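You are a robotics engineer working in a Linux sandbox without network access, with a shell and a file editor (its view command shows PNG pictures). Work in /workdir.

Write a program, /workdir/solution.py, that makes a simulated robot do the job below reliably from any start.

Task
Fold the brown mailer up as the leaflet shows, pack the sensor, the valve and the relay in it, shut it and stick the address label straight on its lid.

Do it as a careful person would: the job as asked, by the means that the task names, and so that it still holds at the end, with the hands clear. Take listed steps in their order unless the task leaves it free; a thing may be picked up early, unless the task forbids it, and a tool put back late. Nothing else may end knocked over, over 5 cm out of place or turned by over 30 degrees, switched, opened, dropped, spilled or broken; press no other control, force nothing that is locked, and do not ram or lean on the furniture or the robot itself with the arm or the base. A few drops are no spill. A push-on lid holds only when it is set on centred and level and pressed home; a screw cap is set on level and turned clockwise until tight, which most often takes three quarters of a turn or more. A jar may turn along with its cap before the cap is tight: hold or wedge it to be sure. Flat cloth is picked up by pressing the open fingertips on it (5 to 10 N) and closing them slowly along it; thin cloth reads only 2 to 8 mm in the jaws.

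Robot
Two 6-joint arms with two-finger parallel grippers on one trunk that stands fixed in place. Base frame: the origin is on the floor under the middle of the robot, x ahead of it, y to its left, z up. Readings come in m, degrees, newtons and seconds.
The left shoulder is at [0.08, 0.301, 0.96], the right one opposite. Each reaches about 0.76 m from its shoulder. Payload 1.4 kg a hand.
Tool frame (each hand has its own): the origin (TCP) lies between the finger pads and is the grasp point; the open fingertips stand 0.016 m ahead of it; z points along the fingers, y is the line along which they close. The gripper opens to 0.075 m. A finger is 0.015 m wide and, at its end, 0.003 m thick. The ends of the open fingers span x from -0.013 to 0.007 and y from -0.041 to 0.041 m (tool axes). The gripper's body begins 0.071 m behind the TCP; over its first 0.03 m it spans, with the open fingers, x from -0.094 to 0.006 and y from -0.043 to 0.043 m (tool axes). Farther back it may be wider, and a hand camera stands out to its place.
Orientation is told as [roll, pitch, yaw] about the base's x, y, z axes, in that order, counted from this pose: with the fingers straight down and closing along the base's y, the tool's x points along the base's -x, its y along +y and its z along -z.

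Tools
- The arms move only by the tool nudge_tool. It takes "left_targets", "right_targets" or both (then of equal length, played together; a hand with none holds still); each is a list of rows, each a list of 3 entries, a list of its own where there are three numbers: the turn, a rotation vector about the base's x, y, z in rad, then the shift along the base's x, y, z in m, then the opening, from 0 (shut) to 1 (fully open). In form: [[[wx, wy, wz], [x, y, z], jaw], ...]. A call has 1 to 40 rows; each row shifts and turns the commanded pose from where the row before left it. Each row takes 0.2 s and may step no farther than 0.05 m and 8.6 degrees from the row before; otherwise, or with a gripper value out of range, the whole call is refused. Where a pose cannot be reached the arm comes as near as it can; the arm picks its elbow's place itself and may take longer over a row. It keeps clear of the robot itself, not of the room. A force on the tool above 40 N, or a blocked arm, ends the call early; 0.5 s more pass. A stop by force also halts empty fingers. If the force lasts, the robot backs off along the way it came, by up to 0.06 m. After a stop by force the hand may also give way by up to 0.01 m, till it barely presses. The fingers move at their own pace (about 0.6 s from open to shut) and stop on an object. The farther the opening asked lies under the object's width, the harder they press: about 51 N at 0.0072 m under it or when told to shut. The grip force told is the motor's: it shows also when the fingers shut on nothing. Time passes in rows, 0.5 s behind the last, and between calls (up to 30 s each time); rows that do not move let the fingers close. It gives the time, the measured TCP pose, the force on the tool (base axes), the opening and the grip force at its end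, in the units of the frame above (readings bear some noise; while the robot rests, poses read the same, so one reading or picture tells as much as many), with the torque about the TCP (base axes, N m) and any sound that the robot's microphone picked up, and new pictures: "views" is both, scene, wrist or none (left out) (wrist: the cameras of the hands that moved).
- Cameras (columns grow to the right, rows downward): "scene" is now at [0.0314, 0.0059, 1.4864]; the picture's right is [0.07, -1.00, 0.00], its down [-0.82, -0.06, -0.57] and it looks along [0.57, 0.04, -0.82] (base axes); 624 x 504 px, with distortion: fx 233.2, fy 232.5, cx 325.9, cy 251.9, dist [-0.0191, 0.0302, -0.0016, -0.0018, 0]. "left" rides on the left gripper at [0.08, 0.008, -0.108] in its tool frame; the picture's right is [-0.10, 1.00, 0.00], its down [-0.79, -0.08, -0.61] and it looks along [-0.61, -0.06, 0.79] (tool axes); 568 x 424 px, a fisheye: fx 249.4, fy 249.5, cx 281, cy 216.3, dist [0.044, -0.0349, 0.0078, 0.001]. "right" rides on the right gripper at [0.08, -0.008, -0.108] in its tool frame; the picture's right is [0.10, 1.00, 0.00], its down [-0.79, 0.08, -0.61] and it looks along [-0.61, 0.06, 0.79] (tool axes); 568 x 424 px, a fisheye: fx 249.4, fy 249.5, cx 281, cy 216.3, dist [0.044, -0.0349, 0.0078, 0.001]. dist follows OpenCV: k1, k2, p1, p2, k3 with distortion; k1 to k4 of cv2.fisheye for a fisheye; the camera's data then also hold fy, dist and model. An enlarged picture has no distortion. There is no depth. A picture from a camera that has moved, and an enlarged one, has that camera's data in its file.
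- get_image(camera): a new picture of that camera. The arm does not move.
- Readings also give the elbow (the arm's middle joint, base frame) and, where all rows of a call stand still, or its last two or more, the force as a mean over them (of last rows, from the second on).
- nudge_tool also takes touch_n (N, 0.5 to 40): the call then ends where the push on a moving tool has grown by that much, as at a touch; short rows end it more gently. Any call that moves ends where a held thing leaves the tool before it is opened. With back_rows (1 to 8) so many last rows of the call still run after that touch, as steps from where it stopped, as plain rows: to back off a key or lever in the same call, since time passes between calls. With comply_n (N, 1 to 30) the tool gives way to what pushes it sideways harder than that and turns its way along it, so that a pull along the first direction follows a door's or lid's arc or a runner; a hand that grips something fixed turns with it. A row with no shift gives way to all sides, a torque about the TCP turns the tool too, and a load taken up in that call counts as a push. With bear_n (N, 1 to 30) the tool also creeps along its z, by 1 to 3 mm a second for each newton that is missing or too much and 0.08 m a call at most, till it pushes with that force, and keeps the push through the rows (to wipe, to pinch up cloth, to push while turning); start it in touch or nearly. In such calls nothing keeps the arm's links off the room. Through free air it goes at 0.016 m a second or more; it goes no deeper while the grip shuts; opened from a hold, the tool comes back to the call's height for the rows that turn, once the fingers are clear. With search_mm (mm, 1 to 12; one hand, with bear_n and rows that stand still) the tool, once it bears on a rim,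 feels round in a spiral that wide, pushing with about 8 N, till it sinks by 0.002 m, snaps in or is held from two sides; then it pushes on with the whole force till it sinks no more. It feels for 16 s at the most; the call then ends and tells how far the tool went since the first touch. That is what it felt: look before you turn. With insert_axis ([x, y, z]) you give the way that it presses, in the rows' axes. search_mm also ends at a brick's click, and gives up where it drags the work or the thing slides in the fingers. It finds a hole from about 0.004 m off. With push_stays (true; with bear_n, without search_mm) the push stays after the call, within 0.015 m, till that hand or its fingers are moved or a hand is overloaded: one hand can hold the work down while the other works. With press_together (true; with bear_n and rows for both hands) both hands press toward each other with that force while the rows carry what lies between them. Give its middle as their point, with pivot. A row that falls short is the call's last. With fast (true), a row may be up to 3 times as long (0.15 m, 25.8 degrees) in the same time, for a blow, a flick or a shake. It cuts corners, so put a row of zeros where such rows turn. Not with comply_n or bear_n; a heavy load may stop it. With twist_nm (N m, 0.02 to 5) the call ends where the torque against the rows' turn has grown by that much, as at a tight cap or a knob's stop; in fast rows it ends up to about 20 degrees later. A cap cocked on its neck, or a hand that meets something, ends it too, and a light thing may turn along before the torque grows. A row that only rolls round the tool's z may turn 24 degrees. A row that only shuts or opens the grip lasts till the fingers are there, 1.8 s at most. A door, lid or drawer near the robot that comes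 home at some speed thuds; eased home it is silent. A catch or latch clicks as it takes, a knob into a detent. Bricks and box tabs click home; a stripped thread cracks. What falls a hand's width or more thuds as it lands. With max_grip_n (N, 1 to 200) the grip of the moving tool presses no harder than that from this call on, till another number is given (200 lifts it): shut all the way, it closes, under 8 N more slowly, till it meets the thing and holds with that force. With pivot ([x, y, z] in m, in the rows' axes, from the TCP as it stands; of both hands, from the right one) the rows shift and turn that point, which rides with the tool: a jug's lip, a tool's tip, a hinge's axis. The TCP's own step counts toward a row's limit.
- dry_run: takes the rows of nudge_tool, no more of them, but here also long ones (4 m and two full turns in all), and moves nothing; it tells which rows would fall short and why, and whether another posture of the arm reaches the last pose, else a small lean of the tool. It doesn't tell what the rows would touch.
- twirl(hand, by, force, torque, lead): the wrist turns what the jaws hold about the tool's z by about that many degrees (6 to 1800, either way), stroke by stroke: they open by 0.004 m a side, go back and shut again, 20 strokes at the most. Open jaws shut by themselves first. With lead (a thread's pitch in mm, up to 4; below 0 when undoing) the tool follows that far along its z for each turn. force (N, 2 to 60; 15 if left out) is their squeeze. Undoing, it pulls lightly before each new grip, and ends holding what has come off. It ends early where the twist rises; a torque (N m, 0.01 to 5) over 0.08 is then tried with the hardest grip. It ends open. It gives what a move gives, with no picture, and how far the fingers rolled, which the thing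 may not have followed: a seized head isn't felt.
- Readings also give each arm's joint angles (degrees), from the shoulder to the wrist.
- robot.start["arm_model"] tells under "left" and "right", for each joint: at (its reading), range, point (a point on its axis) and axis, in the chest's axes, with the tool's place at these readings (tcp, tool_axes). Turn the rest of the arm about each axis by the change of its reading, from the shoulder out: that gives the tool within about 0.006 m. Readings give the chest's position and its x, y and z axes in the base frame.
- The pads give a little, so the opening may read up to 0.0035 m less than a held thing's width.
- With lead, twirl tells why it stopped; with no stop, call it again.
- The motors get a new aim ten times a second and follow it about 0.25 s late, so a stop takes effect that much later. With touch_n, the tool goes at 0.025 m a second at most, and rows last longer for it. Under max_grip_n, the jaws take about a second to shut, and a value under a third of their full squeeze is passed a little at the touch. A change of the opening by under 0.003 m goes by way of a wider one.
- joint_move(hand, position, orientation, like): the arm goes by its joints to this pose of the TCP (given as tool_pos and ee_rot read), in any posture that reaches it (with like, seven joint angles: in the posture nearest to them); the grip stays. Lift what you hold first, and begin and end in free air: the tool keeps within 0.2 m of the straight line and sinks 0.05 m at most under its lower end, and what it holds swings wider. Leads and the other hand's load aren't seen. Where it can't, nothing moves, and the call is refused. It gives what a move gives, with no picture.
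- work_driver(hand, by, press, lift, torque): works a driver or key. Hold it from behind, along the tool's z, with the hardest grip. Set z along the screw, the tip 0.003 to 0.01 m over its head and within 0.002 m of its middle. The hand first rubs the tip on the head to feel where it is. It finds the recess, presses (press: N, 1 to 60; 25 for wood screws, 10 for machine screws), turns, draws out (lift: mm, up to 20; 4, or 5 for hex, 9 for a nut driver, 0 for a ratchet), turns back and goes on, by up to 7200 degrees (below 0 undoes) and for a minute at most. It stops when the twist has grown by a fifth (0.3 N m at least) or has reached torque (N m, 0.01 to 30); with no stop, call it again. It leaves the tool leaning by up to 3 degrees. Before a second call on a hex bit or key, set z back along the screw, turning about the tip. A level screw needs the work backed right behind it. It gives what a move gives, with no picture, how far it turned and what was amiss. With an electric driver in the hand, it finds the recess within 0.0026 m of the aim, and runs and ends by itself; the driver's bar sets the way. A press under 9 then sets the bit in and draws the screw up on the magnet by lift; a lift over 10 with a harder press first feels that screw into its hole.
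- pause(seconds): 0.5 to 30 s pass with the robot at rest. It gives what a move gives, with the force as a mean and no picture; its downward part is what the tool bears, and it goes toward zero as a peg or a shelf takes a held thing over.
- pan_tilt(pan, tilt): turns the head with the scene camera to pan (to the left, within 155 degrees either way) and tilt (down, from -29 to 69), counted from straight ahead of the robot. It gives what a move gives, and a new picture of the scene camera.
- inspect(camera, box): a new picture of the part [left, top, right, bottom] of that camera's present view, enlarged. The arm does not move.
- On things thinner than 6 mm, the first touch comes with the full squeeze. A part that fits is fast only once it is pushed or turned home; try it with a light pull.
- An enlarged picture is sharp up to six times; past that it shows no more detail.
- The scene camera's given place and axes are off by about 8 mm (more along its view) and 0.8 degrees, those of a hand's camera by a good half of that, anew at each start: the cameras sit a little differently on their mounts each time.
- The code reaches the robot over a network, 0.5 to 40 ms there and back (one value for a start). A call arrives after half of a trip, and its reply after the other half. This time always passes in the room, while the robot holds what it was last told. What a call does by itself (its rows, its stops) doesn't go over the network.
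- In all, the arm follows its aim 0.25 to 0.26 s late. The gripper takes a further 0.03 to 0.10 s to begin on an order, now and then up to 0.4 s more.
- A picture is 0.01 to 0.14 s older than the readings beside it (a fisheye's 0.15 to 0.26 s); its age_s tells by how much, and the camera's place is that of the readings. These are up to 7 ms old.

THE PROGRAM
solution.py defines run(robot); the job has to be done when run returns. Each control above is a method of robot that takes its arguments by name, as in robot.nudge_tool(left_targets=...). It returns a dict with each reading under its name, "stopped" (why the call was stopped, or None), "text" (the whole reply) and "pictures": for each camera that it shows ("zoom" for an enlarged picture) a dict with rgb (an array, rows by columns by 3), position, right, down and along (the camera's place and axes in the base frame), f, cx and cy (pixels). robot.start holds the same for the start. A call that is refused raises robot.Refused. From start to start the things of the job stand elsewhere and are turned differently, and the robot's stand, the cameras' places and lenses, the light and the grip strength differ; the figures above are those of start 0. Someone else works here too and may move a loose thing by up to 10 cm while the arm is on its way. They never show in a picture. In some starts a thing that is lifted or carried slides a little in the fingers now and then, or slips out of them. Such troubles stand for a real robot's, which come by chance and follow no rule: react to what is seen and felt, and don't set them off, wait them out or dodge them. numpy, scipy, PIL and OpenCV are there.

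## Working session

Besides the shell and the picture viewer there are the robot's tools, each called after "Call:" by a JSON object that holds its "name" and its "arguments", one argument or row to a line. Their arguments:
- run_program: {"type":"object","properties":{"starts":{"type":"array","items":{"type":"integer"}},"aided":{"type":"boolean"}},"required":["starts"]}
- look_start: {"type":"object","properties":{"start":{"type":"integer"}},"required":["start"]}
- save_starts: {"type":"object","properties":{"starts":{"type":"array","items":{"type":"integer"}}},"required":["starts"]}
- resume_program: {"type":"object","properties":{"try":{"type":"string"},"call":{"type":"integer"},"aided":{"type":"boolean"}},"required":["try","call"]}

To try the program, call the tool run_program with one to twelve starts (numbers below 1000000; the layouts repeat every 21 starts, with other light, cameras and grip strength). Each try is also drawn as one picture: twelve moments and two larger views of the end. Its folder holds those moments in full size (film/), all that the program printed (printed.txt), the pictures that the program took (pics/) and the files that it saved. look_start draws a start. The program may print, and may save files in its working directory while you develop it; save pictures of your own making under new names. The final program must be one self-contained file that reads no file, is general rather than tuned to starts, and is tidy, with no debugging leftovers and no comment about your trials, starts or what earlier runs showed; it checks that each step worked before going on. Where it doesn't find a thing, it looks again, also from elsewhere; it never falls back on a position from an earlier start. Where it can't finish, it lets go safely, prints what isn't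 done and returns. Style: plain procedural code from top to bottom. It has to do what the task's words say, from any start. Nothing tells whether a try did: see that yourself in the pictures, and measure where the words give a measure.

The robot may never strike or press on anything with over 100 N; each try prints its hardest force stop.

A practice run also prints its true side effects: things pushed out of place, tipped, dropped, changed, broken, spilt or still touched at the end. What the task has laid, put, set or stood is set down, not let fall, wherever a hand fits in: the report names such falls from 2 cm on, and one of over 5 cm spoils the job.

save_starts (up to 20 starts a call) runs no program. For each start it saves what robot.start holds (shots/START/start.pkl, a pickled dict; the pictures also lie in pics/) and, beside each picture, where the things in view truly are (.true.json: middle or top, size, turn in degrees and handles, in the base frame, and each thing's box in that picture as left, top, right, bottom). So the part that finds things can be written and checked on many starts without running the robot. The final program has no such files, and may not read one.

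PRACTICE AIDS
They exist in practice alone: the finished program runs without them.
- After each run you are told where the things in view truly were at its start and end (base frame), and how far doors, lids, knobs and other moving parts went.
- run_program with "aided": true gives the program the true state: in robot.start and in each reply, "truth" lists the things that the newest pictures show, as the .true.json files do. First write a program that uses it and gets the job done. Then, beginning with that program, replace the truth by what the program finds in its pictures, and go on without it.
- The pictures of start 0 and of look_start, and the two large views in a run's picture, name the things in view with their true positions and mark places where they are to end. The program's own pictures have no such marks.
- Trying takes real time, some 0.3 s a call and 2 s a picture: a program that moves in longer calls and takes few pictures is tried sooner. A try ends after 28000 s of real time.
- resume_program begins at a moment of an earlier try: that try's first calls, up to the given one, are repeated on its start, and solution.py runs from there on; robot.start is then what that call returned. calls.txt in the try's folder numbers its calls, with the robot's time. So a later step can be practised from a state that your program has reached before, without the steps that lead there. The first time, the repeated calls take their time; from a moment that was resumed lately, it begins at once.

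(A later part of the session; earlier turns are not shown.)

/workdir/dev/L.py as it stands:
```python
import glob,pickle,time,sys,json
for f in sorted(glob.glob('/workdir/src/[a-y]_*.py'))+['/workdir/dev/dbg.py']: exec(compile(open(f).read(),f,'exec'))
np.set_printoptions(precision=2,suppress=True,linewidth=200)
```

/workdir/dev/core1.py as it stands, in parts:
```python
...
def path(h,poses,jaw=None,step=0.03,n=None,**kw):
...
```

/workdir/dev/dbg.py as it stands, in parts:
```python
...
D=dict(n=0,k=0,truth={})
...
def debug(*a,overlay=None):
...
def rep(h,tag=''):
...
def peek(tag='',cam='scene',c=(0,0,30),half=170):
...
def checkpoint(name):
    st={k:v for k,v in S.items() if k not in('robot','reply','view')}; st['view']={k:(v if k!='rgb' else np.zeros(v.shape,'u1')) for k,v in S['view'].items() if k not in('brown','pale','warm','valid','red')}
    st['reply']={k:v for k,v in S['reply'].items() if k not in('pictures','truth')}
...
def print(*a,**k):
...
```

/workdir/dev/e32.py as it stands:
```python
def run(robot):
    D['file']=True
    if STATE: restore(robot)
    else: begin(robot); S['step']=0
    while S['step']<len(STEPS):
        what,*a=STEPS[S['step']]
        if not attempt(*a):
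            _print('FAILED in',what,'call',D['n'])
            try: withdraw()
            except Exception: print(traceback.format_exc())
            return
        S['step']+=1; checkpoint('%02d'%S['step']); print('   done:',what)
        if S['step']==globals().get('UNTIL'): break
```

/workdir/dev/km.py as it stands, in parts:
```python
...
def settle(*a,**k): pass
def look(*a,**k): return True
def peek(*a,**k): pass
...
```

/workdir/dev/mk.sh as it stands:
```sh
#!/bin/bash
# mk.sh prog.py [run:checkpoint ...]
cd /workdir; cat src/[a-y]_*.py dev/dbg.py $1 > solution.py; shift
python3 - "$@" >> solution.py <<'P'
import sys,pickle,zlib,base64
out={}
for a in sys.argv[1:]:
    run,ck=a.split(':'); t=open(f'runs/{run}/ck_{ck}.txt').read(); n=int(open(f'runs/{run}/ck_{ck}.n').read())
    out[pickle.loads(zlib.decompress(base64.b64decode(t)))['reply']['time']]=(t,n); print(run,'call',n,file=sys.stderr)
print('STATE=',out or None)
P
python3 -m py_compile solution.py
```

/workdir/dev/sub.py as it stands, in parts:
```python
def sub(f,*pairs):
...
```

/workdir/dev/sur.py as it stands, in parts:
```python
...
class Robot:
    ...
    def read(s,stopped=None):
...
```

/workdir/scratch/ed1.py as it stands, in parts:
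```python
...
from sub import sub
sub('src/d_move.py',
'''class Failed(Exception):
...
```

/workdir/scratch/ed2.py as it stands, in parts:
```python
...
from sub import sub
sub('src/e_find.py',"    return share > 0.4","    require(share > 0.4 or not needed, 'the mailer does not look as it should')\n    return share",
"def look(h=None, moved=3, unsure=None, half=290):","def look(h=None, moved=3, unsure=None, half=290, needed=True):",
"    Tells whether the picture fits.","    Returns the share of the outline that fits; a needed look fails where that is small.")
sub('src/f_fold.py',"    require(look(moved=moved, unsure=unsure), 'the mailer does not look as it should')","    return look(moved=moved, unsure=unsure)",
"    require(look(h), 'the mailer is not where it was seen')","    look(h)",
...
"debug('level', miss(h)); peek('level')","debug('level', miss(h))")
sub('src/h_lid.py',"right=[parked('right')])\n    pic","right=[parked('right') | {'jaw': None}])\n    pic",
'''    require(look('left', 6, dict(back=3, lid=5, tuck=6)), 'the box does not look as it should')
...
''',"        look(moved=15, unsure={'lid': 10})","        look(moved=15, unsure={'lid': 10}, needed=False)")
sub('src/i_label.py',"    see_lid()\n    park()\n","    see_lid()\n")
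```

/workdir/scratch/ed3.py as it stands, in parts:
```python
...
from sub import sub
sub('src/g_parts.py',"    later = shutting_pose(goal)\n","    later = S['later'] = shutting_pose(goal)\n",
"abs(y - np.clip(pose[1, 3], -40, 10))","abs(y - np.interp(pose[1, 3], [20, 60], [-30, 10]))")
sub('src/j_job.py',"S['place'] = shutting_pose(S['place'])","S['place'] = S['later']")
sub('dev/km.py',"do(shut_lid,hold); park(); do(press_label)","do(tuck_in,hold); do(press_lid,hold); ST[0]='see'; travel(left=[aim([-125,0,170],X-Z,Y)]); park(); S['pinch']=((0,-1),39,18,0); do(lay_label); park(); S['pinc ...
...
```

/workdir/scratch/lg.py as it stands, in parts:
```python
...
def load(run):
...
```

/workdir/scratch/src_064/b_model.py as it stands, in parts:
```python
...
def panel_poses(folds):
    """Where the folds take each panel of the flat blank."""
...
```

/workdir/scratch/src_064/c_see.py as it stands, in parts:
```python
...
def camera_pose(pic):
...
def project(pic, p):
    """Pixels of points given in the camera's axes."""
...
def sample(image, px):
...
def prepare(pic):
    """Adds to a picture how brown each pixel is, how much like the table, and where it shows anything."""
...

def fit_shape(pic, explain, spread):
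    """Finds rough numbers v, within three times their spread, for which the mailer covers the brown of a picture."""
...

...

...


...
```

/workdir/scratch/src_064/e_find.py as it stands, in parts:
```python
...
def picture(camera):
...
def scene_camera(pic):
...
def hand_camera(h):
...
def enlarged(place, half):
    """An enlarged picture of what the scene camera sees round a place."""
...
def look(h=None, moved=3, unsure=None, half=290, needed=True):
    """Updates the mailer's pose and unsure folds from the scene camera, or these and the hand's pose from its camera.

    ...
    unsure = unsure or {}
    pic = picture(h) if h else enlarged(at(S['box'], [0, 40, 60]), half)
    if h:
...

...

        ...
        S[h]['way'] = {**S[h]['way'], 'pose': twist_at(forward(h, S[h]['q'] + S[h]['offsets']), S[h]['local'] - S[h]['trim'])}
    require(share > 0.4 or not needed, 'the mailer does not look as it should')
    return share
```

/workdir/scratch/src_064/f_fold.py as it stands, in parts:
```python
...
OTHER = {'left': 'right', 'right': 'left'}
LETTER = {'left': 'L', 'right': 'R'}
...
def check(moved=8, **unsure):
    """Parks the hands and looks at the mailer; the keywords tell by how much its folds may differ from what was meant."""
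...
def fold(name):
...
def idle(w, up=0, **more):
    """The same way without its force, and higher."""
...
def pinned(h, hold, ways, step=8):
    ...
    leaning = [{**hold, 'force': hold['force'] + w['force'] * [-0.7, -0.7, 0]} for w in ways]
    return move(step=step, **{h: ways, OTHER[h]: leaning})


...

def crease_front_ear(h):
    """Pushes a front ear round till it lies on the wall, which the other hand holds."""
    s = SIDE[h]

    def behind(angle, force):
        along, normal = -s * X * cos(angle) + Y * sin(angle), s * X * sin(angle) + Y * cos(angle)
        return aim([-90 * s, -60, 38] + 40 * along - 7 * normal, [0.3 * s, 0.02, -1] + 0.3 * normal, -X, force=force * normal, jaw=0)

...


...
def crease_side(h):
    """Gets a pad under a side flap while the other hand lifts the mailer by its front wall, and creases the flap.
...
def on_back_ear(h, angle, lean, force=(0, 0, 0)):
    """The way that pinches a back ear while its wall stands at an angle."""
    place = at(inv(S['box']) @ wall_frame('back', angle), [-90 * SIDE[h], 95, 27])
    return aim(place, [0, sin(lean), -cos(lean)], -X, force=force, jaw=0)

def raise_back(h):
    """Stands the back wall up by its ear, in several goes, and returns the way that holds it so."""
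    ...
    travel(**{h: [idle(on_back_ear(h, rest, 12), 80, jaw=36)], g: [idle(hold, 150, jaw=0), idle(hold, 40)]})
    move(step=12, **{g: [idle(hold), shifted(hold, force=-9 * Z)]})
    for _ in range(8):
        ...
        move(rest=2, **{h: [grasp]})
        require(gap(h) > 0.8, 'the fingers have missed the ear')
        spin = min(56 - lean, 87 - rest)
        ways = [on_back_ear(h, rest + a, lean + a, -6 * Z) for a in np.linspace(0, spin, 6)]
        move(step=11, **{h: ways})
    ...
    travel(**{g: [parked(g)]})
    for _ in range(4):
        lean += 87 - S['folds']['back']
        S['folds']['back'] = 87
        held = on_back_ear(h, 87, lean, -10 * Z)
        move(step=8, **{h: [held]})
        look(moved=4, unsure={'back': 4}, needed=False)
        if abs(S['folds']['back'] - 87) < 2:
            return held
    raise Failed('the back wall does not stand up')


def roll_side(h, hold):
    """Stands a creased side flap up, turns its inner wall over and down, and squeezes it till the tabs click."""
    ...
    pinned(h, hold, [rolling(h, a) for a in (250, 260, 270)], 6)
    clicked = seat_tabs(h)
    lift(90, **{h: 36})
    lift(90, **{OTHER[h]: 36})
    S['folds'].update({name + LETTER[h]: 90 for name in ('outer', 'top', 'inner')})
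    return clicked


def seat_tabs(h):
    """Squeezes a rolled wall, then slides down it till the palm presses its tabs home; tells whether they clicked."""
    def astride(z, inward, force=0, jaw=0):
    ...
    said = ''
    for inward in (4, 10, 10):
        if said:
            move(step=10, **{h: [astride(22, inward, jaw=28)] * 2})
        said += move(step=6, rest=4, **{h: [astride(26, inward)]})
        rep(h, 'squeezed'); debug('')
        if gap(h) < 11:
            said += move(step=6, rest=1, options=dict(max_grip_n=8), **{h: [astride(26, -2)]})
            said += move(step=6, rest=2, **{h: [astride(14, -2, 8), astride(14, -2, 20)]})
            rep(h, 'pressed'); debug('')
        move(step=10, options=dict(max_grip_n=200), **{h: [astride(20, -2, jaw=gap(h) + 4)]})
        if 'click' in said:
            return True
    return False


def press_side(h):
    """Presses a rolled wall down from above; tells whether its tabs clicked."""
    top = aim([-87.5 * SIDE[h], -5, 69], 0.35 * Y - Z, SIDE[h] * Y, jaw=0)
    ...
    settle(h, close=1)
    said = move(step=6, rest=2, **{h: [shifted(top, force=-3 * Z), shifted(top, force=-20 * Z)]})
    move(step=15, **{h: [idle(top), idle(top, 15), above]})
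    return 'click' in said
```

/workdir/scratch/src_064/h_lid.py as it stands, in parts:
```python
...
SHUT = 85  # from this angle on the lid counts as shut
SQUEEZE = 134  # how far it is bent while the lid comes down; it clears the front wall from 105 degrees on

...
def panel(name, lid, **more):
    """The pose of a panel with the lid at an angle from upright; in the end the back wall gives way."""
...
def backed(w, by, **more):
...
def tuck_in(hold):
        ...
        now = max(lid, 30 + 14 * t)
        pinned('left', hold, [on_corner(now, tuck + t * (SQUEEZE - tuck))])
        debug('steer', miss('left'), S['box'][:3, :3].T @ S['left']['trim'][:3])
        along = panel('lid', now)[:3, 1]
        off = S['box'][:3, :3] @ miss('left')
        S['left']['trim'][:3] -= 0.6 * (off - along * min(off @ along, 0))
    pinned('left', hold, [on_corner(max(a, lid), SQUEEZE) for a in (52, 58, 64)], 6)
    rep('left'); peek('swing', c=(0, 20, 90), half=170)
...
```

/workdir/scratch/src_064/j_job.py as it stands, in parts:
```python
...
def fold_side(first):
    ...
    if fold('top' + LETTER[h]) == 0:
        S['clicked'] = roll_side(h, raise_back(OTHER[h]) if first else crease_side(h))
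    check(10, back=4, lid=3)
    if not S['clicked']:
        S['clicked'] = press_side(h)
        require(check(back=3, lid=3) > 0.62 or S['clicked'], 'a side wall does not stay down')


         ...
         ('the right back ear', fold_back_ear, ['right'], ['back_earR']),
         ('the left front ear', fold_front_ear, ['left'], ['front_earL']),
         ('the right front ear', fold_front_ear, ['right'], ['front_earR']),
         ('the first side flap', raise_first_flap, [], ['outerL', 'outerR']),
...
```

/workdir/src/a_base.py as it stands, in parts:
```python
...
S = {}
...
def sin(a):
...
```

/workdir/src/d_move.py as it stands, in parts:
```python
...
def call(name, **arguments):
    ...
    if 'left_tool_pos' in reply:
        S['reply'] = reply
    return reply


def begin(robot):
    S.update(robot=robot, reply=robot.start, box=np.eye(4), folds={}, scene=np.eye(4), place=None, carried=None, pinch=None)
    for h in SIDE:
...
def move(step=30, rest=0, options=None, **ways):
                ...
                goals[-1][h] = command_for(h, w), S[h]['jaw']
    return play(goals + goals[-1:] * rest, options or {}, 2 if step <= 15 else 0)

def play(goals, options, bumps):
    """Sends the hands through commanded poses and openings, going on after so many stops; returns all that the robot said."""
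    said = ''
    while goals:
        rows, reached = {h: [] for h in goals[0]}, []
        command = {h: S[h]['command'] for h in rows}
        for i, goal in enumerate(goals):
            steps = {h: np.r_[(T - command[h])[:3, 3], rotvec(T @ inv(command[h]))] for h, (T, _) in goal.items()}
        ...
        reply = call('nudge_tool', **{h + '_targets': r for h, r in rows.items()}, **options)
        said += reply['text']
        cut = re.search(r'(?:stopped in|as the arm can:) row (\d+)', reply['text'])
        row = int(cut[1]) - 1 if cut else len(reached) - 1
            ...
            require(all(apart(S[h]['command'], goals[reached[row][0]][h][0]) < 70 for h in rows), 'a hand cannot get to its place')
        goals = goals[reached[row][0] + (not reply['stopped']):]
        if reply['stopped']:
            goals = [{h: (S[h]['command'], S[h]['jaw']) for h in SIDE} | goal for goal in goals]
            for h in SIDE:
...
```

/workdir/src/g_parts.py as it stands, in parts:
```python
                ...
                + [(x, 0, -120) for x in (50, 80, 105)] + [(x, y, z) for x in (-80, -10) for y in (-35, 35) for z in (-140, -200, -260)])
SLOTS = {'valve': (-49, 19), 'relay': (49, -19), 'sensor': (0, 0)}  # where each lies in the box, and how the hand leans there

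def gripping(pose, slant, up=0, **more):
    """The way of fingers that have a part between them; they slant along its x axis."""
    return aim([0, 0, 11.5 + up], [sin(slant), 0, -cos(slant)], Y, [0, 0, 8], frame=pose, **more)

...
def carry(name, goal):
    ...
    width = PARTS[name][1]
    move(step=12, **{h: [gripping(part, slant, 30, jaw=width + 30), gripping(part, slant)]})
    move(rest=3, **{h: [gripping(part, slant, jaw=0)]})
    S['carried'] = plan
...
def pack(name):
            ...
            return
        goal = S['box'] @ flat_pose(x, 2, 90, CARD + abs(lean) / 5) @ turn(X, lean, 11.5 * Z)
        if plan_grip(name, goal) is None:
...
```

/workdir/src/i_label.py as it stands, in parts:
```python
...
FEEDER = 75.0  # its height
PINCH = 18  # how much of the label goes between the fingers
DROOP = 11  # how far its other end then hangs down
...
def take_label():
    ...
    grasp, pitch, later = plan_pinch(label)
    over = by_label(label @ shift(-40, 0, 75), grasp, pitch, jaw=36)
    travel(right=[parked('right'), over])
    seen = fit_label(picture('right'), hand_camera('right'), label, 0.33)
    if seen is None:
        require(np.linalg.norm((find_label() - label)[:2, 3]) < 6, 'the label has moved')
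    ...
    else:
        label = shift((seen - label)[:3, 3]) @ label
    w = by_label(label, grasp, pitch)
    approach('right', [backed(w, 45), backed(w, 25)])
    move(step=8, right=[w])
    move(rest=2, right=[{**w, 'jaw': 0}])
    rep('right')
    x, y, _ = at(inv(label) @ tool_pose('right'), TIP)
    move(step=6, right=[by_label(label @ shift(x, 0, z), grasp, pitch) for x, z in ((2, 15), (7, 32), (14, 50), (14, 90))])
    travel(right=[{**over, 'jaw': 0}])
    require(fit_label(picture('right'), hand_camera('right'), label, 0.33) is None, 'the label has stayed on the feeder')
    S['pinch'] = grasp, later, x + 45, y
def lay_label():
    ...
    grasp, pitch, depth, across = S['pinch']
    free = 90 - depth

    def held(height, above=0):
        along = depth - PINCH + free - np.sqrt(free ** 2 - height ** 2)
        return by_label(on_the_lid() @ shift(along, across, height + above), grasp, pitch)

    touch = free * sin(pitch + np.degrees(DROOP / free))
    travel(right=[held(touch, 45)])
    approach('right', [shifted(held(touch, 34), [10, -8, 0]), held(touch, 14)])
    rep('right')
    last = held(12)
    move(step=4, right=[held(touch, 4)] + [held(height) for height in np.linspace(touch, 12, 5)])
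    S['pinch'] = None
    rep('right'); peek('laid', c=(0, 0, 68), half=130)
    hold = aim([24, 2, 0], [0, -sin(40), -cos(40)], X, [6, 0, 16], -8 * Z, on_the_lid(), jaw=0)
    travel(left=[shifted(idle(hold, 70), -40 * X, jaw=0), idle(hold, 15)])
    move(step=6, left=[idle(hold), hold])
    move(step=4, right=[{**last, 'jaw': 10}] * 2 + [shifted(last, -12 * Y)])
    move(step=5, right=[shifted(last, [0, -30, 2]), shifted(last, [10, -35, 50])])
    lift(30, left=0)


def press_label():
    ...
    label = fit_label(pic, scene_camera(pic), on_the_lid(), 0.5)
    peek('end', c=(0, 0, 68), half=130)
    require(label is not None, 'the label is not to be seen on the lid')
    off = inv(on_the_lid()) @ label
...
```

```bash
cd /workdir; python3 - <<'E'
import sys; sys.path.insert(0,'dev')
from sub import sub
sub('src/d_move.py',
"""        S['reply'] = reply
    return reply""","""        S['reply'] = reply
    S['clicks'] += reply['text'].count('click')
    return reply""",
"carried=None, pinch=None)","carried=None, pinch=None,\n             clicks=0)",
"""    return play(goals + goals[-1:] * rest, options or {}, 2 if step <= 15 else 0)""",
"""    play(goals + goals[-1:] * rest, options or {}, (step <= 15) + (step <= 30))""",
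'''going on after so many stops; returns all that the robot said."""
    said = ''
''','''going on after so many stops."""
''',
"        said += reply['text']\n","",
"""reply['stopped'])
    return said
""","""reply['stopped'])
""")
sub('src/c_see.py',
"def fit_shape(",
'''def fluting(pic, T, folds, name, edge):
    """How plainly a picture shows the card's flutes along the cut edge of a panel."""
    points = np.concatenate([np.linspace(a, b, int(2 * np.hypot(*np.subtract(a, b)))) for a, b in zip(edge, edge[1:])])
    points = np.stack([np.c_[points, np.full(len(points), z)] for z in np.arange(-1.5, 4.6, 0.5)])
    line = sample(np.log(pic['rgb'][..., 0].astype(np.float32) + 6), project(pic, at(T @ panel_poses(folds)[name], points)))
    return np.median(abs(cv2.GaussianBlur(line, (7, 1), 1) - cv2.GaussianBlur(line, (31, 1), 6)), 1).max()


def fit_shape(''')
sub('src/e_find.py',
"""    pic = picture(h) if h else enlarged(at(S['box'], [0, 40, 60]), half)""",
"""    pic = S['picture'] = picture(h) if h else enlarged(at(S['box'], [0, 40, 60]), half)""",
"""    require(share > 0.4 or not needed, 'the mailer does not look as it should')
    return share
""",'''    require(share > 0.4 or not needed, 'the mailer does not look as it should')
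    return share


def see_front_ear(h):
    """Measures a front ear by its upper edge in the last picture."""
    pic, name = S['picture'], 'front_ear' + LETTER[h]
    T, edge = inv(scene_camera(pic)) @ S['box'], np.multiply([(100, 120.5), (120, 120.5), (141, 108.7)], (-SIDE[h], -1))
    plain, angle = max((fluting(pic, T, {**S['folds'], name: a}, name, edge), a) for a in range(-60, 121, 3))
    debug('ear', round(plain, 2), angle)
    if plain > 0.07:
        S['folds'][name] = angle
    return fold(name)


def flap_shows(h):
    """Whether the last picture shows card beside a side wall."""
    points = [[(-SIDE[h] * x, y, 0) for x in (120, 130, 140)] for y in range(-40, 41, 10)]
    return sample(S['picture']['brown'], project(S['picture'], at(inv(scene_camera(S['picture'])) @ S['box'], points))).mean() > 0.3
''')
sub('src/f_fold.py',
"    return move(step=step, **{h: ways, OTHER[h]: leaning})","    move(step=step, **{h: ways, OTHER[h]: leaning})",
"[-90 * s, -60, 38] + 40 * along","[-90 * s, -60, 38] + 35 * along",
"[-90 * SIDE[h], 95, 27]","[-90 * SIDE[h], 100, 27]",
"shifted(hold, force=-9 * Z)]})","shifted(hold, force=-8 * Z)]})",
"""        require(gap(h) > 0.8, 'the fingers have missed the ear')
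        spin""","""        require(gap(h) > 0.8, 'the fingers have missed the ear')
        S[h]['trim'] = np.zeros(6)
        spin""",
"""    for _ in range(4):
        lean += 87 - S['folds']['back']
        S['folds']['back'] = 87
        held = on_back_ear(h, 87, lean, -10 * Z)
        move(step=8, **{h: [held]})
        look(moved=4, unsure={'back': 4}, needed=False)
        if abs(S['folds']['back'] - 87) < 2:
            return held
    raise Failed('the back wall does not stand up')
""","""    for least in (85, 85, 83.5):
        lean = min(lean + 87 - S['folds']['back'], 62)
        S['folds']['back'] = 87
        held = on_back_ear(h, 87, lean, -9 * Z)
        move(step=8, **{h: [held]})
        look(moved=4, unsure={'back': 4})
        if least < S['folds']['back'] < 177 - least:
            return held
    raise Failed('the back wall does not stand up')
""",
"""    clicked = seat_tabs(h)
""","""    seat_tabs(h)
""",
"""'top', 'inner')})
    return clicked
""","""'top', 'inner')})
""",
"presses its tabs home; tells whether they clicked.","presses its tabs home.",
"""    said = ''
    for inward in (4, 10, 10):
        if said:
            move(step=10, **{h: [astride(22, inward, jaw=28)] * 2})
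        said += move(""","""    for inward in (4, 10, 10):
        if inward > 4:
            move(step=10, **{h: [astride(22, inward, jaw=28)] * 2})
        move(""",
"said += move(step=6, rest=1,","move(step=6, rest=1,",
"said += move(step=6, rest=2,","move(step=6, rest=2,",
"""        if 'click' in said:
            return True
    return False
""","""        if S['clicks'] > 1:
            return
""",
"Presses a rolled wall down from above; tells whether its tabs clicked.","Presses a rolled wall down from above.",
"    said = move(step=6, rest=2,","    move(step=6, rest=2,",
"""idle(top, 15), above]})
    return 'click' in said""","""idle(top, 15), above]})
""")
sub('src/j_job.py',
"""    crease_front_ear(h)
    check(front=3, **{'front_ear' + LETTER[h]: 35})
    require(fold('front_ear' + LETTER[h]) > 65, 'a front ear does not stay in')
""","""    if see_front_ear(h) < 75:
        crease_front_ear(h)
        check(front=3)
    require(see_front_ear(h) >= 75, 'a front ear does not stay in')
""",
"""        S['clicked'] = roll_side(h, raise_back(OTHER[h]) if first else crease_side(h))
    check(10, back=4, lid=3)
    if not S['clicked']:
        S['clicked'] = press_side(h)
        require(check(back=3, lid=3) > 0.62 or S['clicked'], 'a side wall does not stay down')
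""","""        S['clicks'] = 0
        roll_side(h, raise_back(OTHER[h]) if first else crease_side(h))
    check(10, back=4, lid=3)
    if S['clicks'] < 2 and not flap_shows(h):
        press_side(h)
        check(back=3, lid=3)
    require(not flap_shows(h), 'a side wall does not stay down')
""",
"['left'], ['front_earL']),","['left'], []),","['right'], ['front_earR']),","['right'], []),")
sub('src/g_parts.py',
"SLOTS = {'valve': (-49, 19), 'relay': (49, -19)","GRIP = 13.5  # how high over its foot a part is gripped\nSLOTS = {'valve': (-48, 19), 'relay': (48, -19)",
"aim([0, 0, 11.5 + up]","aim([0, 0, GRIP + up]",
"turn(X, lean, 11.5 * Z)","turn(X, lean, GRIP * Z)",
"""    move(step=12, **{h: [gripping(part, slant, 30, jaw=width + 30), gripping(part, slant)]})
""","""    move(step=12, **{h: [gripping(part, slant, 30, jaw=width + 30), gripping(part, slant, 12)]})
    settle(h, close=3, tries=1)
    move(step=5, **{h: [gripping(part, slant)]})
""")
sub('src/h_lid.py',
"SQUEEZE = 134 ","SQUEEZE = 124 ",
"on_corner(now, tuck + t * (SQUEEZE - tuck))","on_corner(now, np.interp(t, [0, 0.8, 1], [tuck, SQUEEZE - 4, SQUEEZE]))",
"""        along = panel('lid', now)[:3, 1]
        off = S['box'][:3, :3] @ miss('left')
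        S['left']['trim'][:3] -= 0.6 * (off - along * min(off @ along, 0))
""","""        along = panel('lid', now)[:3, 1]
        off = S['box'][:3, :3] @ miss('left')
        S['left']['trim'][:3] -= 0.6 * (t < 0.7) * (off - along * min(off @ along, 0))
""")
sub('src/i_label.py',
"PINCH = 18 ","PINCH = 15 ",
"grasp, pitch, jaw=36)","grasp, pitch, jaw=48)",
"""label, 0.33)
    if seen is None:""","""label, 0.45, 5)
    if seen is None:""",
"""        label = shift((seen - label)[:3, 3]) @ label
    w = by_label(label, grasp, pitch)
    approach('right', [backed(w, 45), backed(w, 25)])
    move(step=8, right=[w])
    move(rest=2, right=[{**w, 'jaw': 0}])
    rep('right')
""","""        label = flat_pose(*seen[:2, 3], heading(seen), seen[2, 3])
    w = by_label(label, grasp, pitch)
    approach('right', [backed(w, 45), backed(w, 25)])
    for short in (0, 6, 12):
        w = by_label(label @ shift(-short, 0, 0), grasp, pitch, jaw=48)
        move(step=8, right=[w])
        settle('right', close=2, tries=2)
        move(rest=2, right=[{**w, 'jaw': 0}])
        rep('right')
        if gap('right') < 1.3:
            break
        move(rest=2, right=[w])
    else:
        raise Failed('the fingers shut on the feeder')
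""",
"hand_camera('right'), label, 0.33) is None","hand_camera('right'), label, 0.45, 5) is None",
"""    free = 90 - depth

    def held(height, above=0):
        along = depth - PINCH + free - np.sqrt(free ** 2 - height ** 2)
        return by_label(on_the_lid() @ shift(along, across, height + above), grasp, pitch)

    touch = free * sin(pitch + np.degrees(DROOP / free))
    travel(right=[held(touch, 45)])
    approach('right', [shifted(held(touch, 34), [10, -8, 0]), held(touch, 14)])
    rep('right')
""","""    free = 90 - depth
    look(moved=8, needed=False)
    lid = on_the_lid()

    def held(height, above=0):
        along = depth - PINCH + free - np.sqrt(free ** 2 - height ** 2)
        return by_label(lid @ shift(along, across, height + above), grasp, pitch)

    hanging = pitch + np.degrees(DROOP / free)
    touch = free * sin(hanging)
    travel(right=[held(touch, 45)], left=[aim([-120, 45, 200], 0.55 * X - Z, Y, jaw=OPEN)])
    approach('right', [shifted(held(touch, 34), [10, -8, 0]), held(touch, 14)])
    rep('right')
    if look('left', 3, needed=False) > 0.4:
        label = on_the_lid() @ shift(0, 0, 14) @ turn(Y, hanging, 45 * X)
        seen = fit_label(S['picture'], hand_camera('left'), label, 0.3, 4)
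        debug('in hand', None if seen is None else S['box'][:3, :3].T @ (at(seen, 45 * X) - at(label, 45 * X)), (on_the_lid() - lid)[:3, 3], label_truth())
        if seen is not None:
            lid = shift((at(label, 45 * X) - at(seen, 45 * X)).clip(-12, 12) * [1, 1, 0]) @ lid
            move(step=4, right=[held(touch, 14)])
    S['left']['local'] = np.zeros(6)
""")
s=open('dev/dbg.py').read()
s=s.replace("if k not in('robot','reply','view')}","if k not in('robot','reply','view','picture')}")
s+='''
def label_truth():
    T=D['truth']; b=T.get('brown mailer'); l=[v for k,v in T.items() if 'label' in k and 'feed' not in k]
    if not b or not l: return ''
    return at(inv(flat_pose(b['centre'][0]*1000,b['centre'][1]*1000,b['yaw'])),np.array(l[0]['centre'])*1000),round(wrap(l[0]['yaw']-b['yaw'],90),1),l[0].get('tilt')
'''
open('dev/dbg.py','w').write(s)
sub('src/i_label.py',"    peek('end', c=(0, 0, 68), half=130)\n","    peek('end', c=(0, 0, 68), half=130); debug(label_truth())\n")
E
grep -n "said\|= pinned\|= move" src/*.py; grep -h "heard" runs/06[24]_*/dbg.txt | sed -E 's/.*heard/heard/' | sort | uniq -c; python3 dev/km.py
```

```text
      2 heard: click, click', 'stops so far: 1, the hardest at 40 N']
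      2 heard: click, click', 'stops so far: 2, the hardest at 40 N']
     31 heard: click, click']
412 15Traceback (most recent call last):
  File "/workdir/dev/km.py", line 34, in <module>
    do(turn_wings); do(flatten_wing,'left'); do(flatten_wing,'right'); hold=do(hold_rim); do(turn_tuck,hold); do(tip_lid,hold); do(tuck_in,hold); do(press_lid,hold); ST[0]='see'; travel(left=[aim([-125,0,170],X-Z,Y)]); park(); S['pinch']=((0,-1),39,18,0); do(lay_label); park(); S['pinch']=((20,1),30,18,0); do(lay_label)
                                                                                                                                                                                                                                                                ~~^^^^^^^^^^^
  File "/workdir/dev/km.py", line 25, in do
    ST[0]=f.__name__; return f(*a)
                             ~^^^^
  File "/workdir/src/i_label.py", line 156, in lay_label
    seen = fit_label(S['picture'], hand_camera('left'), label, 0.3, 4)
                     ~^^^^^^^^^^^
KeyError: 'picture'
```

```bash
cd /workdir; sed -i 's/^def look(\*a,\*\*k): return True/def look(*a,**k): return 0/' dev/km.py; python3 dev/km.py | grep -v "turn_wings\|flatten\|turn_tuck"; cat dev/gd.py | head -40; python3 -m pyflakes --version 2>&1 | head -1
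```

```text
412 15
    ('lay_label', 'r') [4, [49, 15, 157, -51, 113, 114], -26, 65]
430 15
    ('tuck_in', 'l') [2, [12, 50, 55, 86, 24, -65], 71, 77]
    ('lay_label', 'r') [5, [46, 31, 152, -63, 111, 113], -10, 65]
430 -45
    ('lay_label', 'r') [11, [35, 20, 163, -65, 101, 107], -19, 65]
412 -45
    ('lay_label', 'r') [8, [38, 15, 167, -62, 103, 108], -35, 65]
425 80
    ('tip_lid', 'l') [0, [-9, 33, 87, 70, 20, -118], 74, 111]
    ('tuck_in', 'l') [-14, [4, 52, 53, 102, 27, -83], 63, 77]
    ('lay_label', 'r') [0, [55, 34, 140, -52, 118, 118], -7, 65]
"python3 dev/gd.py run... : replays a run with its own solution.py, and tells the modelled distance between the commanded arms, step by step"
import sys,os,pickle,cv2,numpy as np; sys.path.insert(0,'/workdir/dev')
import sur,mujoco
rb=sur.Robot(); m,d=rb.m,rb.d
gg={h:[g for g in range(m.ngeom) if m.geom_contype[g]==c and m.geom(g).name.split('#')[0].split()[-1] not in('tip','finger')] for h,c in(('left',2),('right',4))}
def dist(C):
    for h,T in C.items(): d.qpos[rb.qa[h]:rb.qa[h]+6]=np.radians(sur.ik(h,T[:3,3]/1000,T[:3,:3])-rb.off)
    return sorted((round(1000*mujoco.mj_geomDistance(m,d,a,b,0.1,None)),m.geom(a).name.split('#')[0][5:],m.geom(b).name.split('#')[0][6:]) for a in gg['left'] for b in gg['right'] if np.linalg.norm(d.geom_xpos[a]-d.geom_xpos[b])<m.geom_rbound[a]+m.geom_rbound[b]+0.06) or [(99,'','')]
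def replay(run,hook):
    G={}; exec(open(f'/workdir/runs/{run}/solution.py').read(),G); L=[]; f=open(f'/workdir/runs/{run}/log.pkl','rb')
    while True:
        try: n,r=pickle.load(f)
        except EOFError: break
        for p in r['pictures'].values(): p['rgb']=cv2.imdecode(p['rgb'],1)
        L.append((n,r))
    class R:
        start=pickle.load(open('/workdir/shots/%d/start.pkl'%(int(run.split('start')[1])),'rb')); i=0; Refused=KeyError
        def __getattr__(s,name):
            def f(**k):
                s.i+=1; hook(G,s.i,name,k,L[s.i-1][1]); return L[s.i-1][1]
            return f
    G['D']['replay']=True; G['_print']=lambda *a,**k:0; G['_ov']=lambda *a:np.zeros((2,2,3),'u1'); os.makedirs('/workdir/scratch/rp',exist_ok=True); os.chdir('/workdir/scratch/rp'); G['run'](R()); return G
if __name__=='__main__':
  for run in sys.argv[1:]:
    best={}
    def hook(G,i,name,k,r):
        if name!='nudge_tool': return
        S=G['S']; C={h:S[h]['command'] for h in('left','right')}; fn=[x.name for x in __import__('traceback').extract_stack() if x.filename=='<string>'][2:3]
        for j in range(len(next(v for kk,v in k.items() if kk.endswith('targets')))):
            for h in C:
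                if h+'_targets' in k: w,p,_=k[h+'_targets'][j]; C[h]=G['shift'](np.array(p)*1000)@G['turn'](w,np.degrees(np.linalg.norm(w)),C[h][:3,3])@C[h]
            D=[x for x in dist(C) if x[0]!=0][:2]
            if 'other arm' in r['text'] and j<2: print(run,'FAIL call',i,'row',j+1,D)
            if D and D[0][0]<best.get(fn[0],(45,))[0]: best[fn[0]]=(*D[0],i)
    replay(run,hook); print(run,best)
python3.13: No module named pyflakes
```

```bash
cd /workdir; cat > scratch/t15.py <<'E'
exec(open('/workdir/scratch/lg.py').read())
import re
def debug(*a,**k): pass
S['scene']=np.eye(4)
for d in sorted(glob.glob('runs/064_*')):
    t=open(d+'/dbg.txt').read(); o=[]
    for m in re.finditer(r"\[(\d+)\] look  \[.*?\{'back': \d+, 'lid.*?\} ([\d.]+).*",t.split('CHECKPOINT 10')[0]):
        pic,T,folds=pickle.load(open(d+'/o%03d.pkl'%int(m[1]),'rb')); S.update(picture=prepare(pic),box=camera_pose(pic)@T,folds=folds)
        o.append((m[1],[int(flap_shows(h)) for h in SIDE],[folds.get('top'+n,0) for n in 'LR']))
    m=re.search(r"\[(\d+)\] look +\[.*?\{'front': \d+, 'front_earL': \d+\}",t)
    if m:
        pic,T,folds=pickle.load(open(d+'/o%03d.pkl'%int(m[1]),'rb')); S.update(picture=prepare(pic),box=camera_pose(pic)@T,folds=folds); o.append([see_front_ear(h) for h in SIDE])
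    print(d[9:],*o)
E
python3 scratch/t15.py; rm -rf scratch/src_065; cp -r src scratch/src_065; dev/mk.sh dev/e32.py
```

```text
start0 ('178', [1, 0], [0, 90]) ('202', [0, 0], [90, 90]) [93, -39]
start10 ('243', [1, 1], [90, 0]) ('251', [1, 1], [90, 0]) ('263', [1, 1], [90, 0]) ('271', [1, 1], [90, 0]) ('304', [1, 1], [90, 90]) ('312', [1, 1], [90, 90]) [90, -39]
start12 ('216', [0, 1], [90, 0]) ('224', [0, 1], [90, 0]) ('251', [0, 0], [90, 90]) [93, -36]
start13 ('216', [0, 1], [90, 0]) ('241', [0, 0], [90, 90]) [93, -42]
start14 ('233', [0, 1], [90, 0]) ('258', [0, 0], [90, 90]) [93, -39]
start15 ('198', [0, 1], [90, 0]) ('224', [0, 0], [90, 90]) [93, -39]
start2 ('244', [1, 0], [0, 90]) ('252', [1, 0], [0, 90]) ('276', [0, 0], [90, 90]) [93, -39]
start3 ('240', [0, 1], [90, 0]) ('266', [0, 0], [90, 90]) [93, -39]
start4 ('234', [0, 1], [90, 0]) ('242', [0, 1], [90, 0]) ('278', [0, 1], [90, 90]) ('286', [0, 1], [90, 90]) [93, -36]
start5 ('247', [0, 1], [90, 0]) ('272', [0, 0], [90, 90]) [93, -42]
start6
start7 ('202', [1, 0], [0, 90]) ('227', [0, 0], [90, 90]) [93, -39]
```

Call:
{"name": "run_program", "arguments": {
  "starts": [2,3,4,6,10,13,15,16,17,18,19,8],
  "aided": true
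}}

```text
start 2: the program ran to its end; ended at 534 s after 272 calls; force stops 0; side effects: none; picture: runs/065_start2/film.png
truly, at the start (base frame, m): brown mailer middle [0.354, 0.08, 0.741], turned -106.0 degrees; sensor middle [0.54, 0.234, 0.748], turned 23.0 degrees; brown mailer inside top [0.358, 0.079, 0.743], turned -106.0 degrees; valve middle [0.318, 0.438, 0.749], turned -50.0 degrees; relay middle [0.483, 0.371, 0.75], turned -16.0 degrees; address label middle [0.435, -0.265, 0.815], turned -116.0 degrees; brown mailer right front ear middle [0.235, -0.007, 0.741], turned to -0.0 degrees (shut 90.0, open 0.0); brown mailer right outer wall middle [0.319, -0.041, 0.741], turned to -0.0 degrees (shut 90.0, open 0.0); brown mailer left front ear middle [0.3, 0.217, 0.741], turned to -0.0 degrees (shut 90.0, open 0.0); brown mailer right wall top middle [0.31, -0.075, 0.741], turned to 0.0 degrees (shut 90.0, open 0.0); brown mailer right inner wall middle [0.3, -0.109, 0.741], turned to 0.0 degrees (shut 90.0, open 0.0); brown mailer front wall middle [0.267, 0.105, 0.741], turned to 0.0 degrees (shut 90.0, open 0.0); brown mailer left wall top middle [0.399, 0.236, 0.741], turned to 0.0 degrees (shut 90.0, open 0.0); brown mailer left inner wall middle [0.409, 0.27, 0.741], turned to 0.0 degrees (shut 90.0, open 0.0); brown mailer left outer wall middle [0.389, 0.201, 0.741], turned to -0.0 degrees (shut 90.0, open 0.0); brown mailer right back ear middle [0.409, -0.056, 0.741], turned to 0.0 degrees (shut 90.0, open 0.0)
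truly, at the end (base frame, m): brown mailer middle [0.381, 0.133, 0.744], turned -90.0 degrees; sensor middle [0.586, 0.432, 0.748], turned -2.0 degrees; brown mailer inside top [0.385, 0.133, 0.745], turned -90.0 degrees; valve middle [0.576, 0.342, 0.749], turned 0.0 degrees; relay middle [0.491, 0.401, 0.75], turned 0.0 degrees; address label middle [0.435, -0.265, 0.815], turned -116.0 degrees; brown mailer left wall top middle [0.382, 0.269, 0.795], turned to 26.7 degrees (shut 90.0, open 0.0); brown mailer left inner wall middle [0.382, 0.244, 0.817], turned to 65.9 degrees (shut 90.0, open 0.0); brown mailer left front ear middle [0.349, 0.223, 0.772], turned to 91.6 degrees (shut 90.0, open 0.0); brown mailer left outer wall middle [0.382, 0.247, 0.767], turned to 51.3 degrees (shut 90.0, open 0.0); brown mailer left lid wing middle [0.488, 0.241, 0.855], turned to 0.2 degrees (shut 90.0, open 0.0); label feeder middle [0.469, -0.281, 0.777], turned -116.0 degrees; brown mailer left back ear middle [0.428, 0.225, 0.78], turned to 86.9 degrees (shut 90.0, open 0.0); brown mailer front wall middle [0.323, 0.134, 0.776], turned to 90.7 degrees (shut 90.0, open 0.0); brown mailer lid middle [0.487, 0.135, 0.857], turned to -0.3 degrees (shut 90.0, open 0.0); brown mailer tuck flap middle [0.52, 0.137, 0.937], turned to 0.0 degrees (shut 90.0, open 0.0)
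truly, parts that move: brown mailer right front ear turns from 90 (shut) to 0 (open) degrees: -0 at the start, -78.8 to 172 on the way, 89.5 at the end; brown mailer right outer wall turns from 90 (shut) to 0 (open) degrees: -0 at the start, -0.1 to 90.4 on the way, 89.6 at the end; brown mailer left front ear turns from 90 (shut) to 0 (open) degrees: -0 at the start, -78.8 to 172 on the way, 91.6 at the end; brown mailer right wall top turns from 90 (shut) to 0 (open) degrees: 0 at the start, 0 to 90.9 on the way, 86.9 at the end; brown mailer right inner wall turns from 90 (shut) to 0 (open) degrees: 0 at the start, 0 to 111.4 on the way, 92.4 at the end; brown mailer front wall turns from 90 (shut) to 0 (open) degrees: 0 at the start, 0 to 162.1 on the way, 90.7 at the end; brown mailer left wall top turns from 90 (shut) to 0 (open) degrees: 0 at the start, 0 to 46.3 on the way, 26.7 at the end; brown mailer left inner wall turns from 90 (shut) to 0 (open) degrees: 0 at the start, 0 to 114.6 on the way, 65.9 at the end
252 Trouble: a side wall does not stay down
264 Trouble: a side wall does not stay down
270 Trouble: a side wall does not stay down
FAILED in the second side wall call 270

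start 3: the program ran to its end; ended at 952 s after 482 calls; force stops 0; side effects: none; picture: runs/065_start3/film.png
truly, at the start (base frame, m): brown mailer middle [0.54, -0.035, 0.742], turned 41.0 degrees; sensor middle [0.515, 0.316, 0.748], turned 94.0 degrees; brown mailer inside top [0.537, -0.032, 0.743], turned 41.0 degrees; valve middle [0.604, 0.206, 0.749], turned 36.0 degrees; relay middle [0.438, 0.277, 0.75], turned 106.0 degrees; address label middle [0.356, -0.446, 0.815], turned -78.0 degrees; brown mailer left inner wall middle [0.39, -0.163, 0.742], turned to 0.0 degrees (shut 90.0, open 0.0); brown mailer left back ear middle [0.393, -0.042, 0.742], turned to -0.0 degrees (shut 90.0, open 0.0); brown mailer left wall top middle [0.417, -0.14, 0.741], turned to 0.0 degrees (shut 90.0, open 0.0); brown mailer left outer wall middle [0.444, -0.117, 0.742], turned to -0.0 degrees (shut 90.0, open 0.0); brown mailer left lid wing middle [0.341, 0.034, 0.742], turned to 0.1 degrees (shut 90.0, open 0.0); brown mailer left front ear middle [0.51, -0.179, 0.742], turned to -0.0 degrees (shut 90.0, open 0.0); brown mailer back wall middle [0.48, 0.034, 0.742], turned to -0.0 degrees (shut 90.0, open 0.0); brown mailer lid middle [0.422, 0.103, 0.742], turned to 0.0 degrees (shut 90.0, open 0.0); brown mailer tuck flap middle [0.366, 0.168, 0.742], turned to 0.0 degrees (shut 90.0, open 0.0); brown mailer front wall middle [0.599, -0.105, 0.742], turned to 0.0 degrees (shut 90.0, open 0.0)
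truly, at the end (base frame, m): brown mailer middle [0.396, -0.022, 0.741], turned -89.0 degrees; address label middle [0.399, -0.044, 0.805], turned -88.0 degrees; label feeder middle [0.393, -0.438, 0.777], turned -78.0 degrees; brown mailer right wall top middle [0.398, -0.112, 0.807], turned to 87.7 degrees (shut 90.0, open 0.0); brown mailer right front ear middle [0.362, -0.113, 0.775], turned to 89.5 degrees (shut 90.0, open 0.0); brown mailer right outer wall middle [0.398, -0.115, 0.774], turned to 89.5 degrees (shut 90.0, open 0.0); brown mailer right inner wall middle [0.398, -0.108, 0.775], turned to 91.7 degrees (shut 90.0, open 0.0); brown mailer right lid wing middle [0.406, -0.103, 0.78], turned to 91.7 degrees (shut 90.0, open 0.0); brown mailer right back ear middle [0.434, -0.111, 0.775], turned to 89.5 degrees (shut 90.0, open 0.0); brown mailer left wall top middle [0.393, 0.068, 0.807], turned to 86.6 degrees (shut 90.0, open 0.0); brown mailer left front ear middle [0.358, 0.067, 0.775], turned to 89.5 degrees (shut 90.0, open 0.0); brown mailer left outer wall middle [0.393, 0.072, 0.774], turned to 89.5 degrees (shut 90.0, open 0.0); brown mailer left inner wall middle [0.394, 0.064, 0.775], turned to 92.7 degrees (shut 90.0, open 0.0); brown mailer left lid wing middle [0.402, 0.061, 0.78], turned to 89.2 degrees (shut 90.0, open 0.0); brown mailer left back ear middle [0.429, 0.069, 0.775], turned to 89.5 degrees (shut 90.0, open 0.0); brown mailer front wall middle [0.333, -0.023, 0.774], turned to 84.2 degrees (shut 90.0, open 0.0)
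truly, parts that move: brown mailer left inner wall turns from 90 (shut) to 0 (open) degrees: 0 at the start, 0 to 107.4 on the way, 92.7 at the end; brown mailer left back ear turns from 90 (shut) to 0 (open) degrees: -0 at the start, -0 to 172 on the way, 89.5 at the end; brown mailer left wall top turns from 90 (shut) to 0 (open) degrees: 0 at the start, 0 to 99 on the way, 86.6 at the end; brown mailer left outer wall turns from 90 (shut) to 0 (open) degrees: -0 at the start, -0 to 90.4 on the way, 89.5 at the end; brown mailer left lid wing turns from 90 (shut) to 0 (open) degrees: 0.1 at the start, 0.1 to 172 on the way, 89.2 at the end; brown mailer left front ear turns from 90 (shut) to 0 (open) degrees: -0 at the start, -78.2 to 172 on the way, 89.5 at the end; brown mailer back wall turns from 90 (shut) to 0 (open) degrees: -0 at the start, -1.4 to 91.2 on the way, 84.1 at the end; brown mailer lid turns from 90 (shut) to 0 (open) degrees: 0 at the start, -21.6 to 98.2 on the way, 98.1 at the end
482 The label lies 6 mm and 0.7 degrees off its place.

start 4: the program ran to its end; ended at 553 s after 302 calls; force stops 0; side effects: none; picture: runs/065_start4/film.png
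truly, at the start (base frame, m): brown mailer middle [0.434, -0.101, 0.741], turned -83.0 degrees; sensor middle [0.366, 0.317, 0.748], turned -36.0 degrees; brown mailer inside top [0.437, -0.1, 0.743], turned -83.0 degrees; valve middle [0.311, 0.195, 0.749], turned -79.0 degrees; relay middle [0.608, 0.121, 0.75], turned 1.0 degrees; address label middle [0.576, -0.438, 0.815], turned -63.0 degrees; brown mailer front wall middle [0.343, -0.112, 0.741], turned to 0.0 degrees (shut 90.0, open 0.0); brown mailer right front ear middle [0.359, -0.227, 0.741], turned to -0.0 degrees (shut 90.0, open 0.0); brown mailer left front ear middle [0.329, 0.003, 0.741], turned to -0.0 degrees (shut 90.0, open 0.0); brown mailer right outer wall middle [0.449, -0.226, 0.741], turned to -0.0 degrees (shut 90.0, open 0.0); brown mailer right wall top middle [0.454, -0.261, 0.741], turned to 0.0 degrees (shut 90.0, open 0.0); brown mailer right inner wall middle [0.458, -0.296, 0.741], turned to 0.0 degrees (shut 90.0, open 0.0); brown mailer left outer wall middle [0.418, 0.024, 0.741], turned to -0.0 degrees (shut 90.0, open 0.0); brown mailer back wall middle [0.524, -0.089, 0.741], turned to -0.0 degrees (shut 90.0, open 0.0); brown mailer left wall top middle [0.413, 0.06, 0.741], turned to 0.0 degrees (shut 90.0, open 0.0); brown mailer right back ear middle [0.538, -0.205, 0.741], turned to 0.0 degrees (shut 90.0, open 0.0)
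truly, at the end (base frame, m): brown mailer middle [0.393, -0.023, 0.742], turned -109.0 degrees; sensor middle [0.435, 0.351, 0.748], turned 0.0 degrees; brown mailer inside top [0.397, -0.024, 0.743], turned -109.0 degrees; valve middle [0.518, 0.313, 0.749], turned 1.0 degrees; relay middle [0.61, 0.349, 0.75], turned -1.0 degrees; address label middle [0.576, -0.438, 0.815], turned -63.0 degrees; brown mailer right inner wall middle [0.329, -0.21, 0.742], turned to -0.0 degrees (shut 90.0, open 0.0); brown mailer right wall top middle [0.341, -0.176, 0.741], turned to 0.0 degrees (shut 90.0, open 0.0); brown mailer right outer wall middle [0.352, -0.142, 0.741], turned to -0.0 degrees (shut 90.0, open 0.0); brown mailer right front ear middle [0.315, -0.094, 0.781], turned to 85.1 degrees (shut 90.0, open 0.0); brown mailer left wall top middle [0.438, 0.106, 0.794], turned to 26.0 degrees (shut 90.0, open 0.0); brown mailer left front ear middle [0.375, 0.079, 0.781], turned to 87.4 degrees (shut 90.0, open 0.0); brown mailer left inner wall middle [0.43, 0.085, 0.819], turned to 62.4 degrees (shut 90.0, open 0.0); brown mailer right back ear middle [0.426, -0.131, 0.782], turned to 86.3 degrees (shut 90.0, open 0.0); brown mailer right lid wing middle [0.505, -0.174, 0.819], turned to 0.1 degrees (shut 90.0, open 0.0); brown mailer left outer wall middle [0.431, 0.085, 0.766], turned to 48.8 degrees (shut 90.0, open 0.0)
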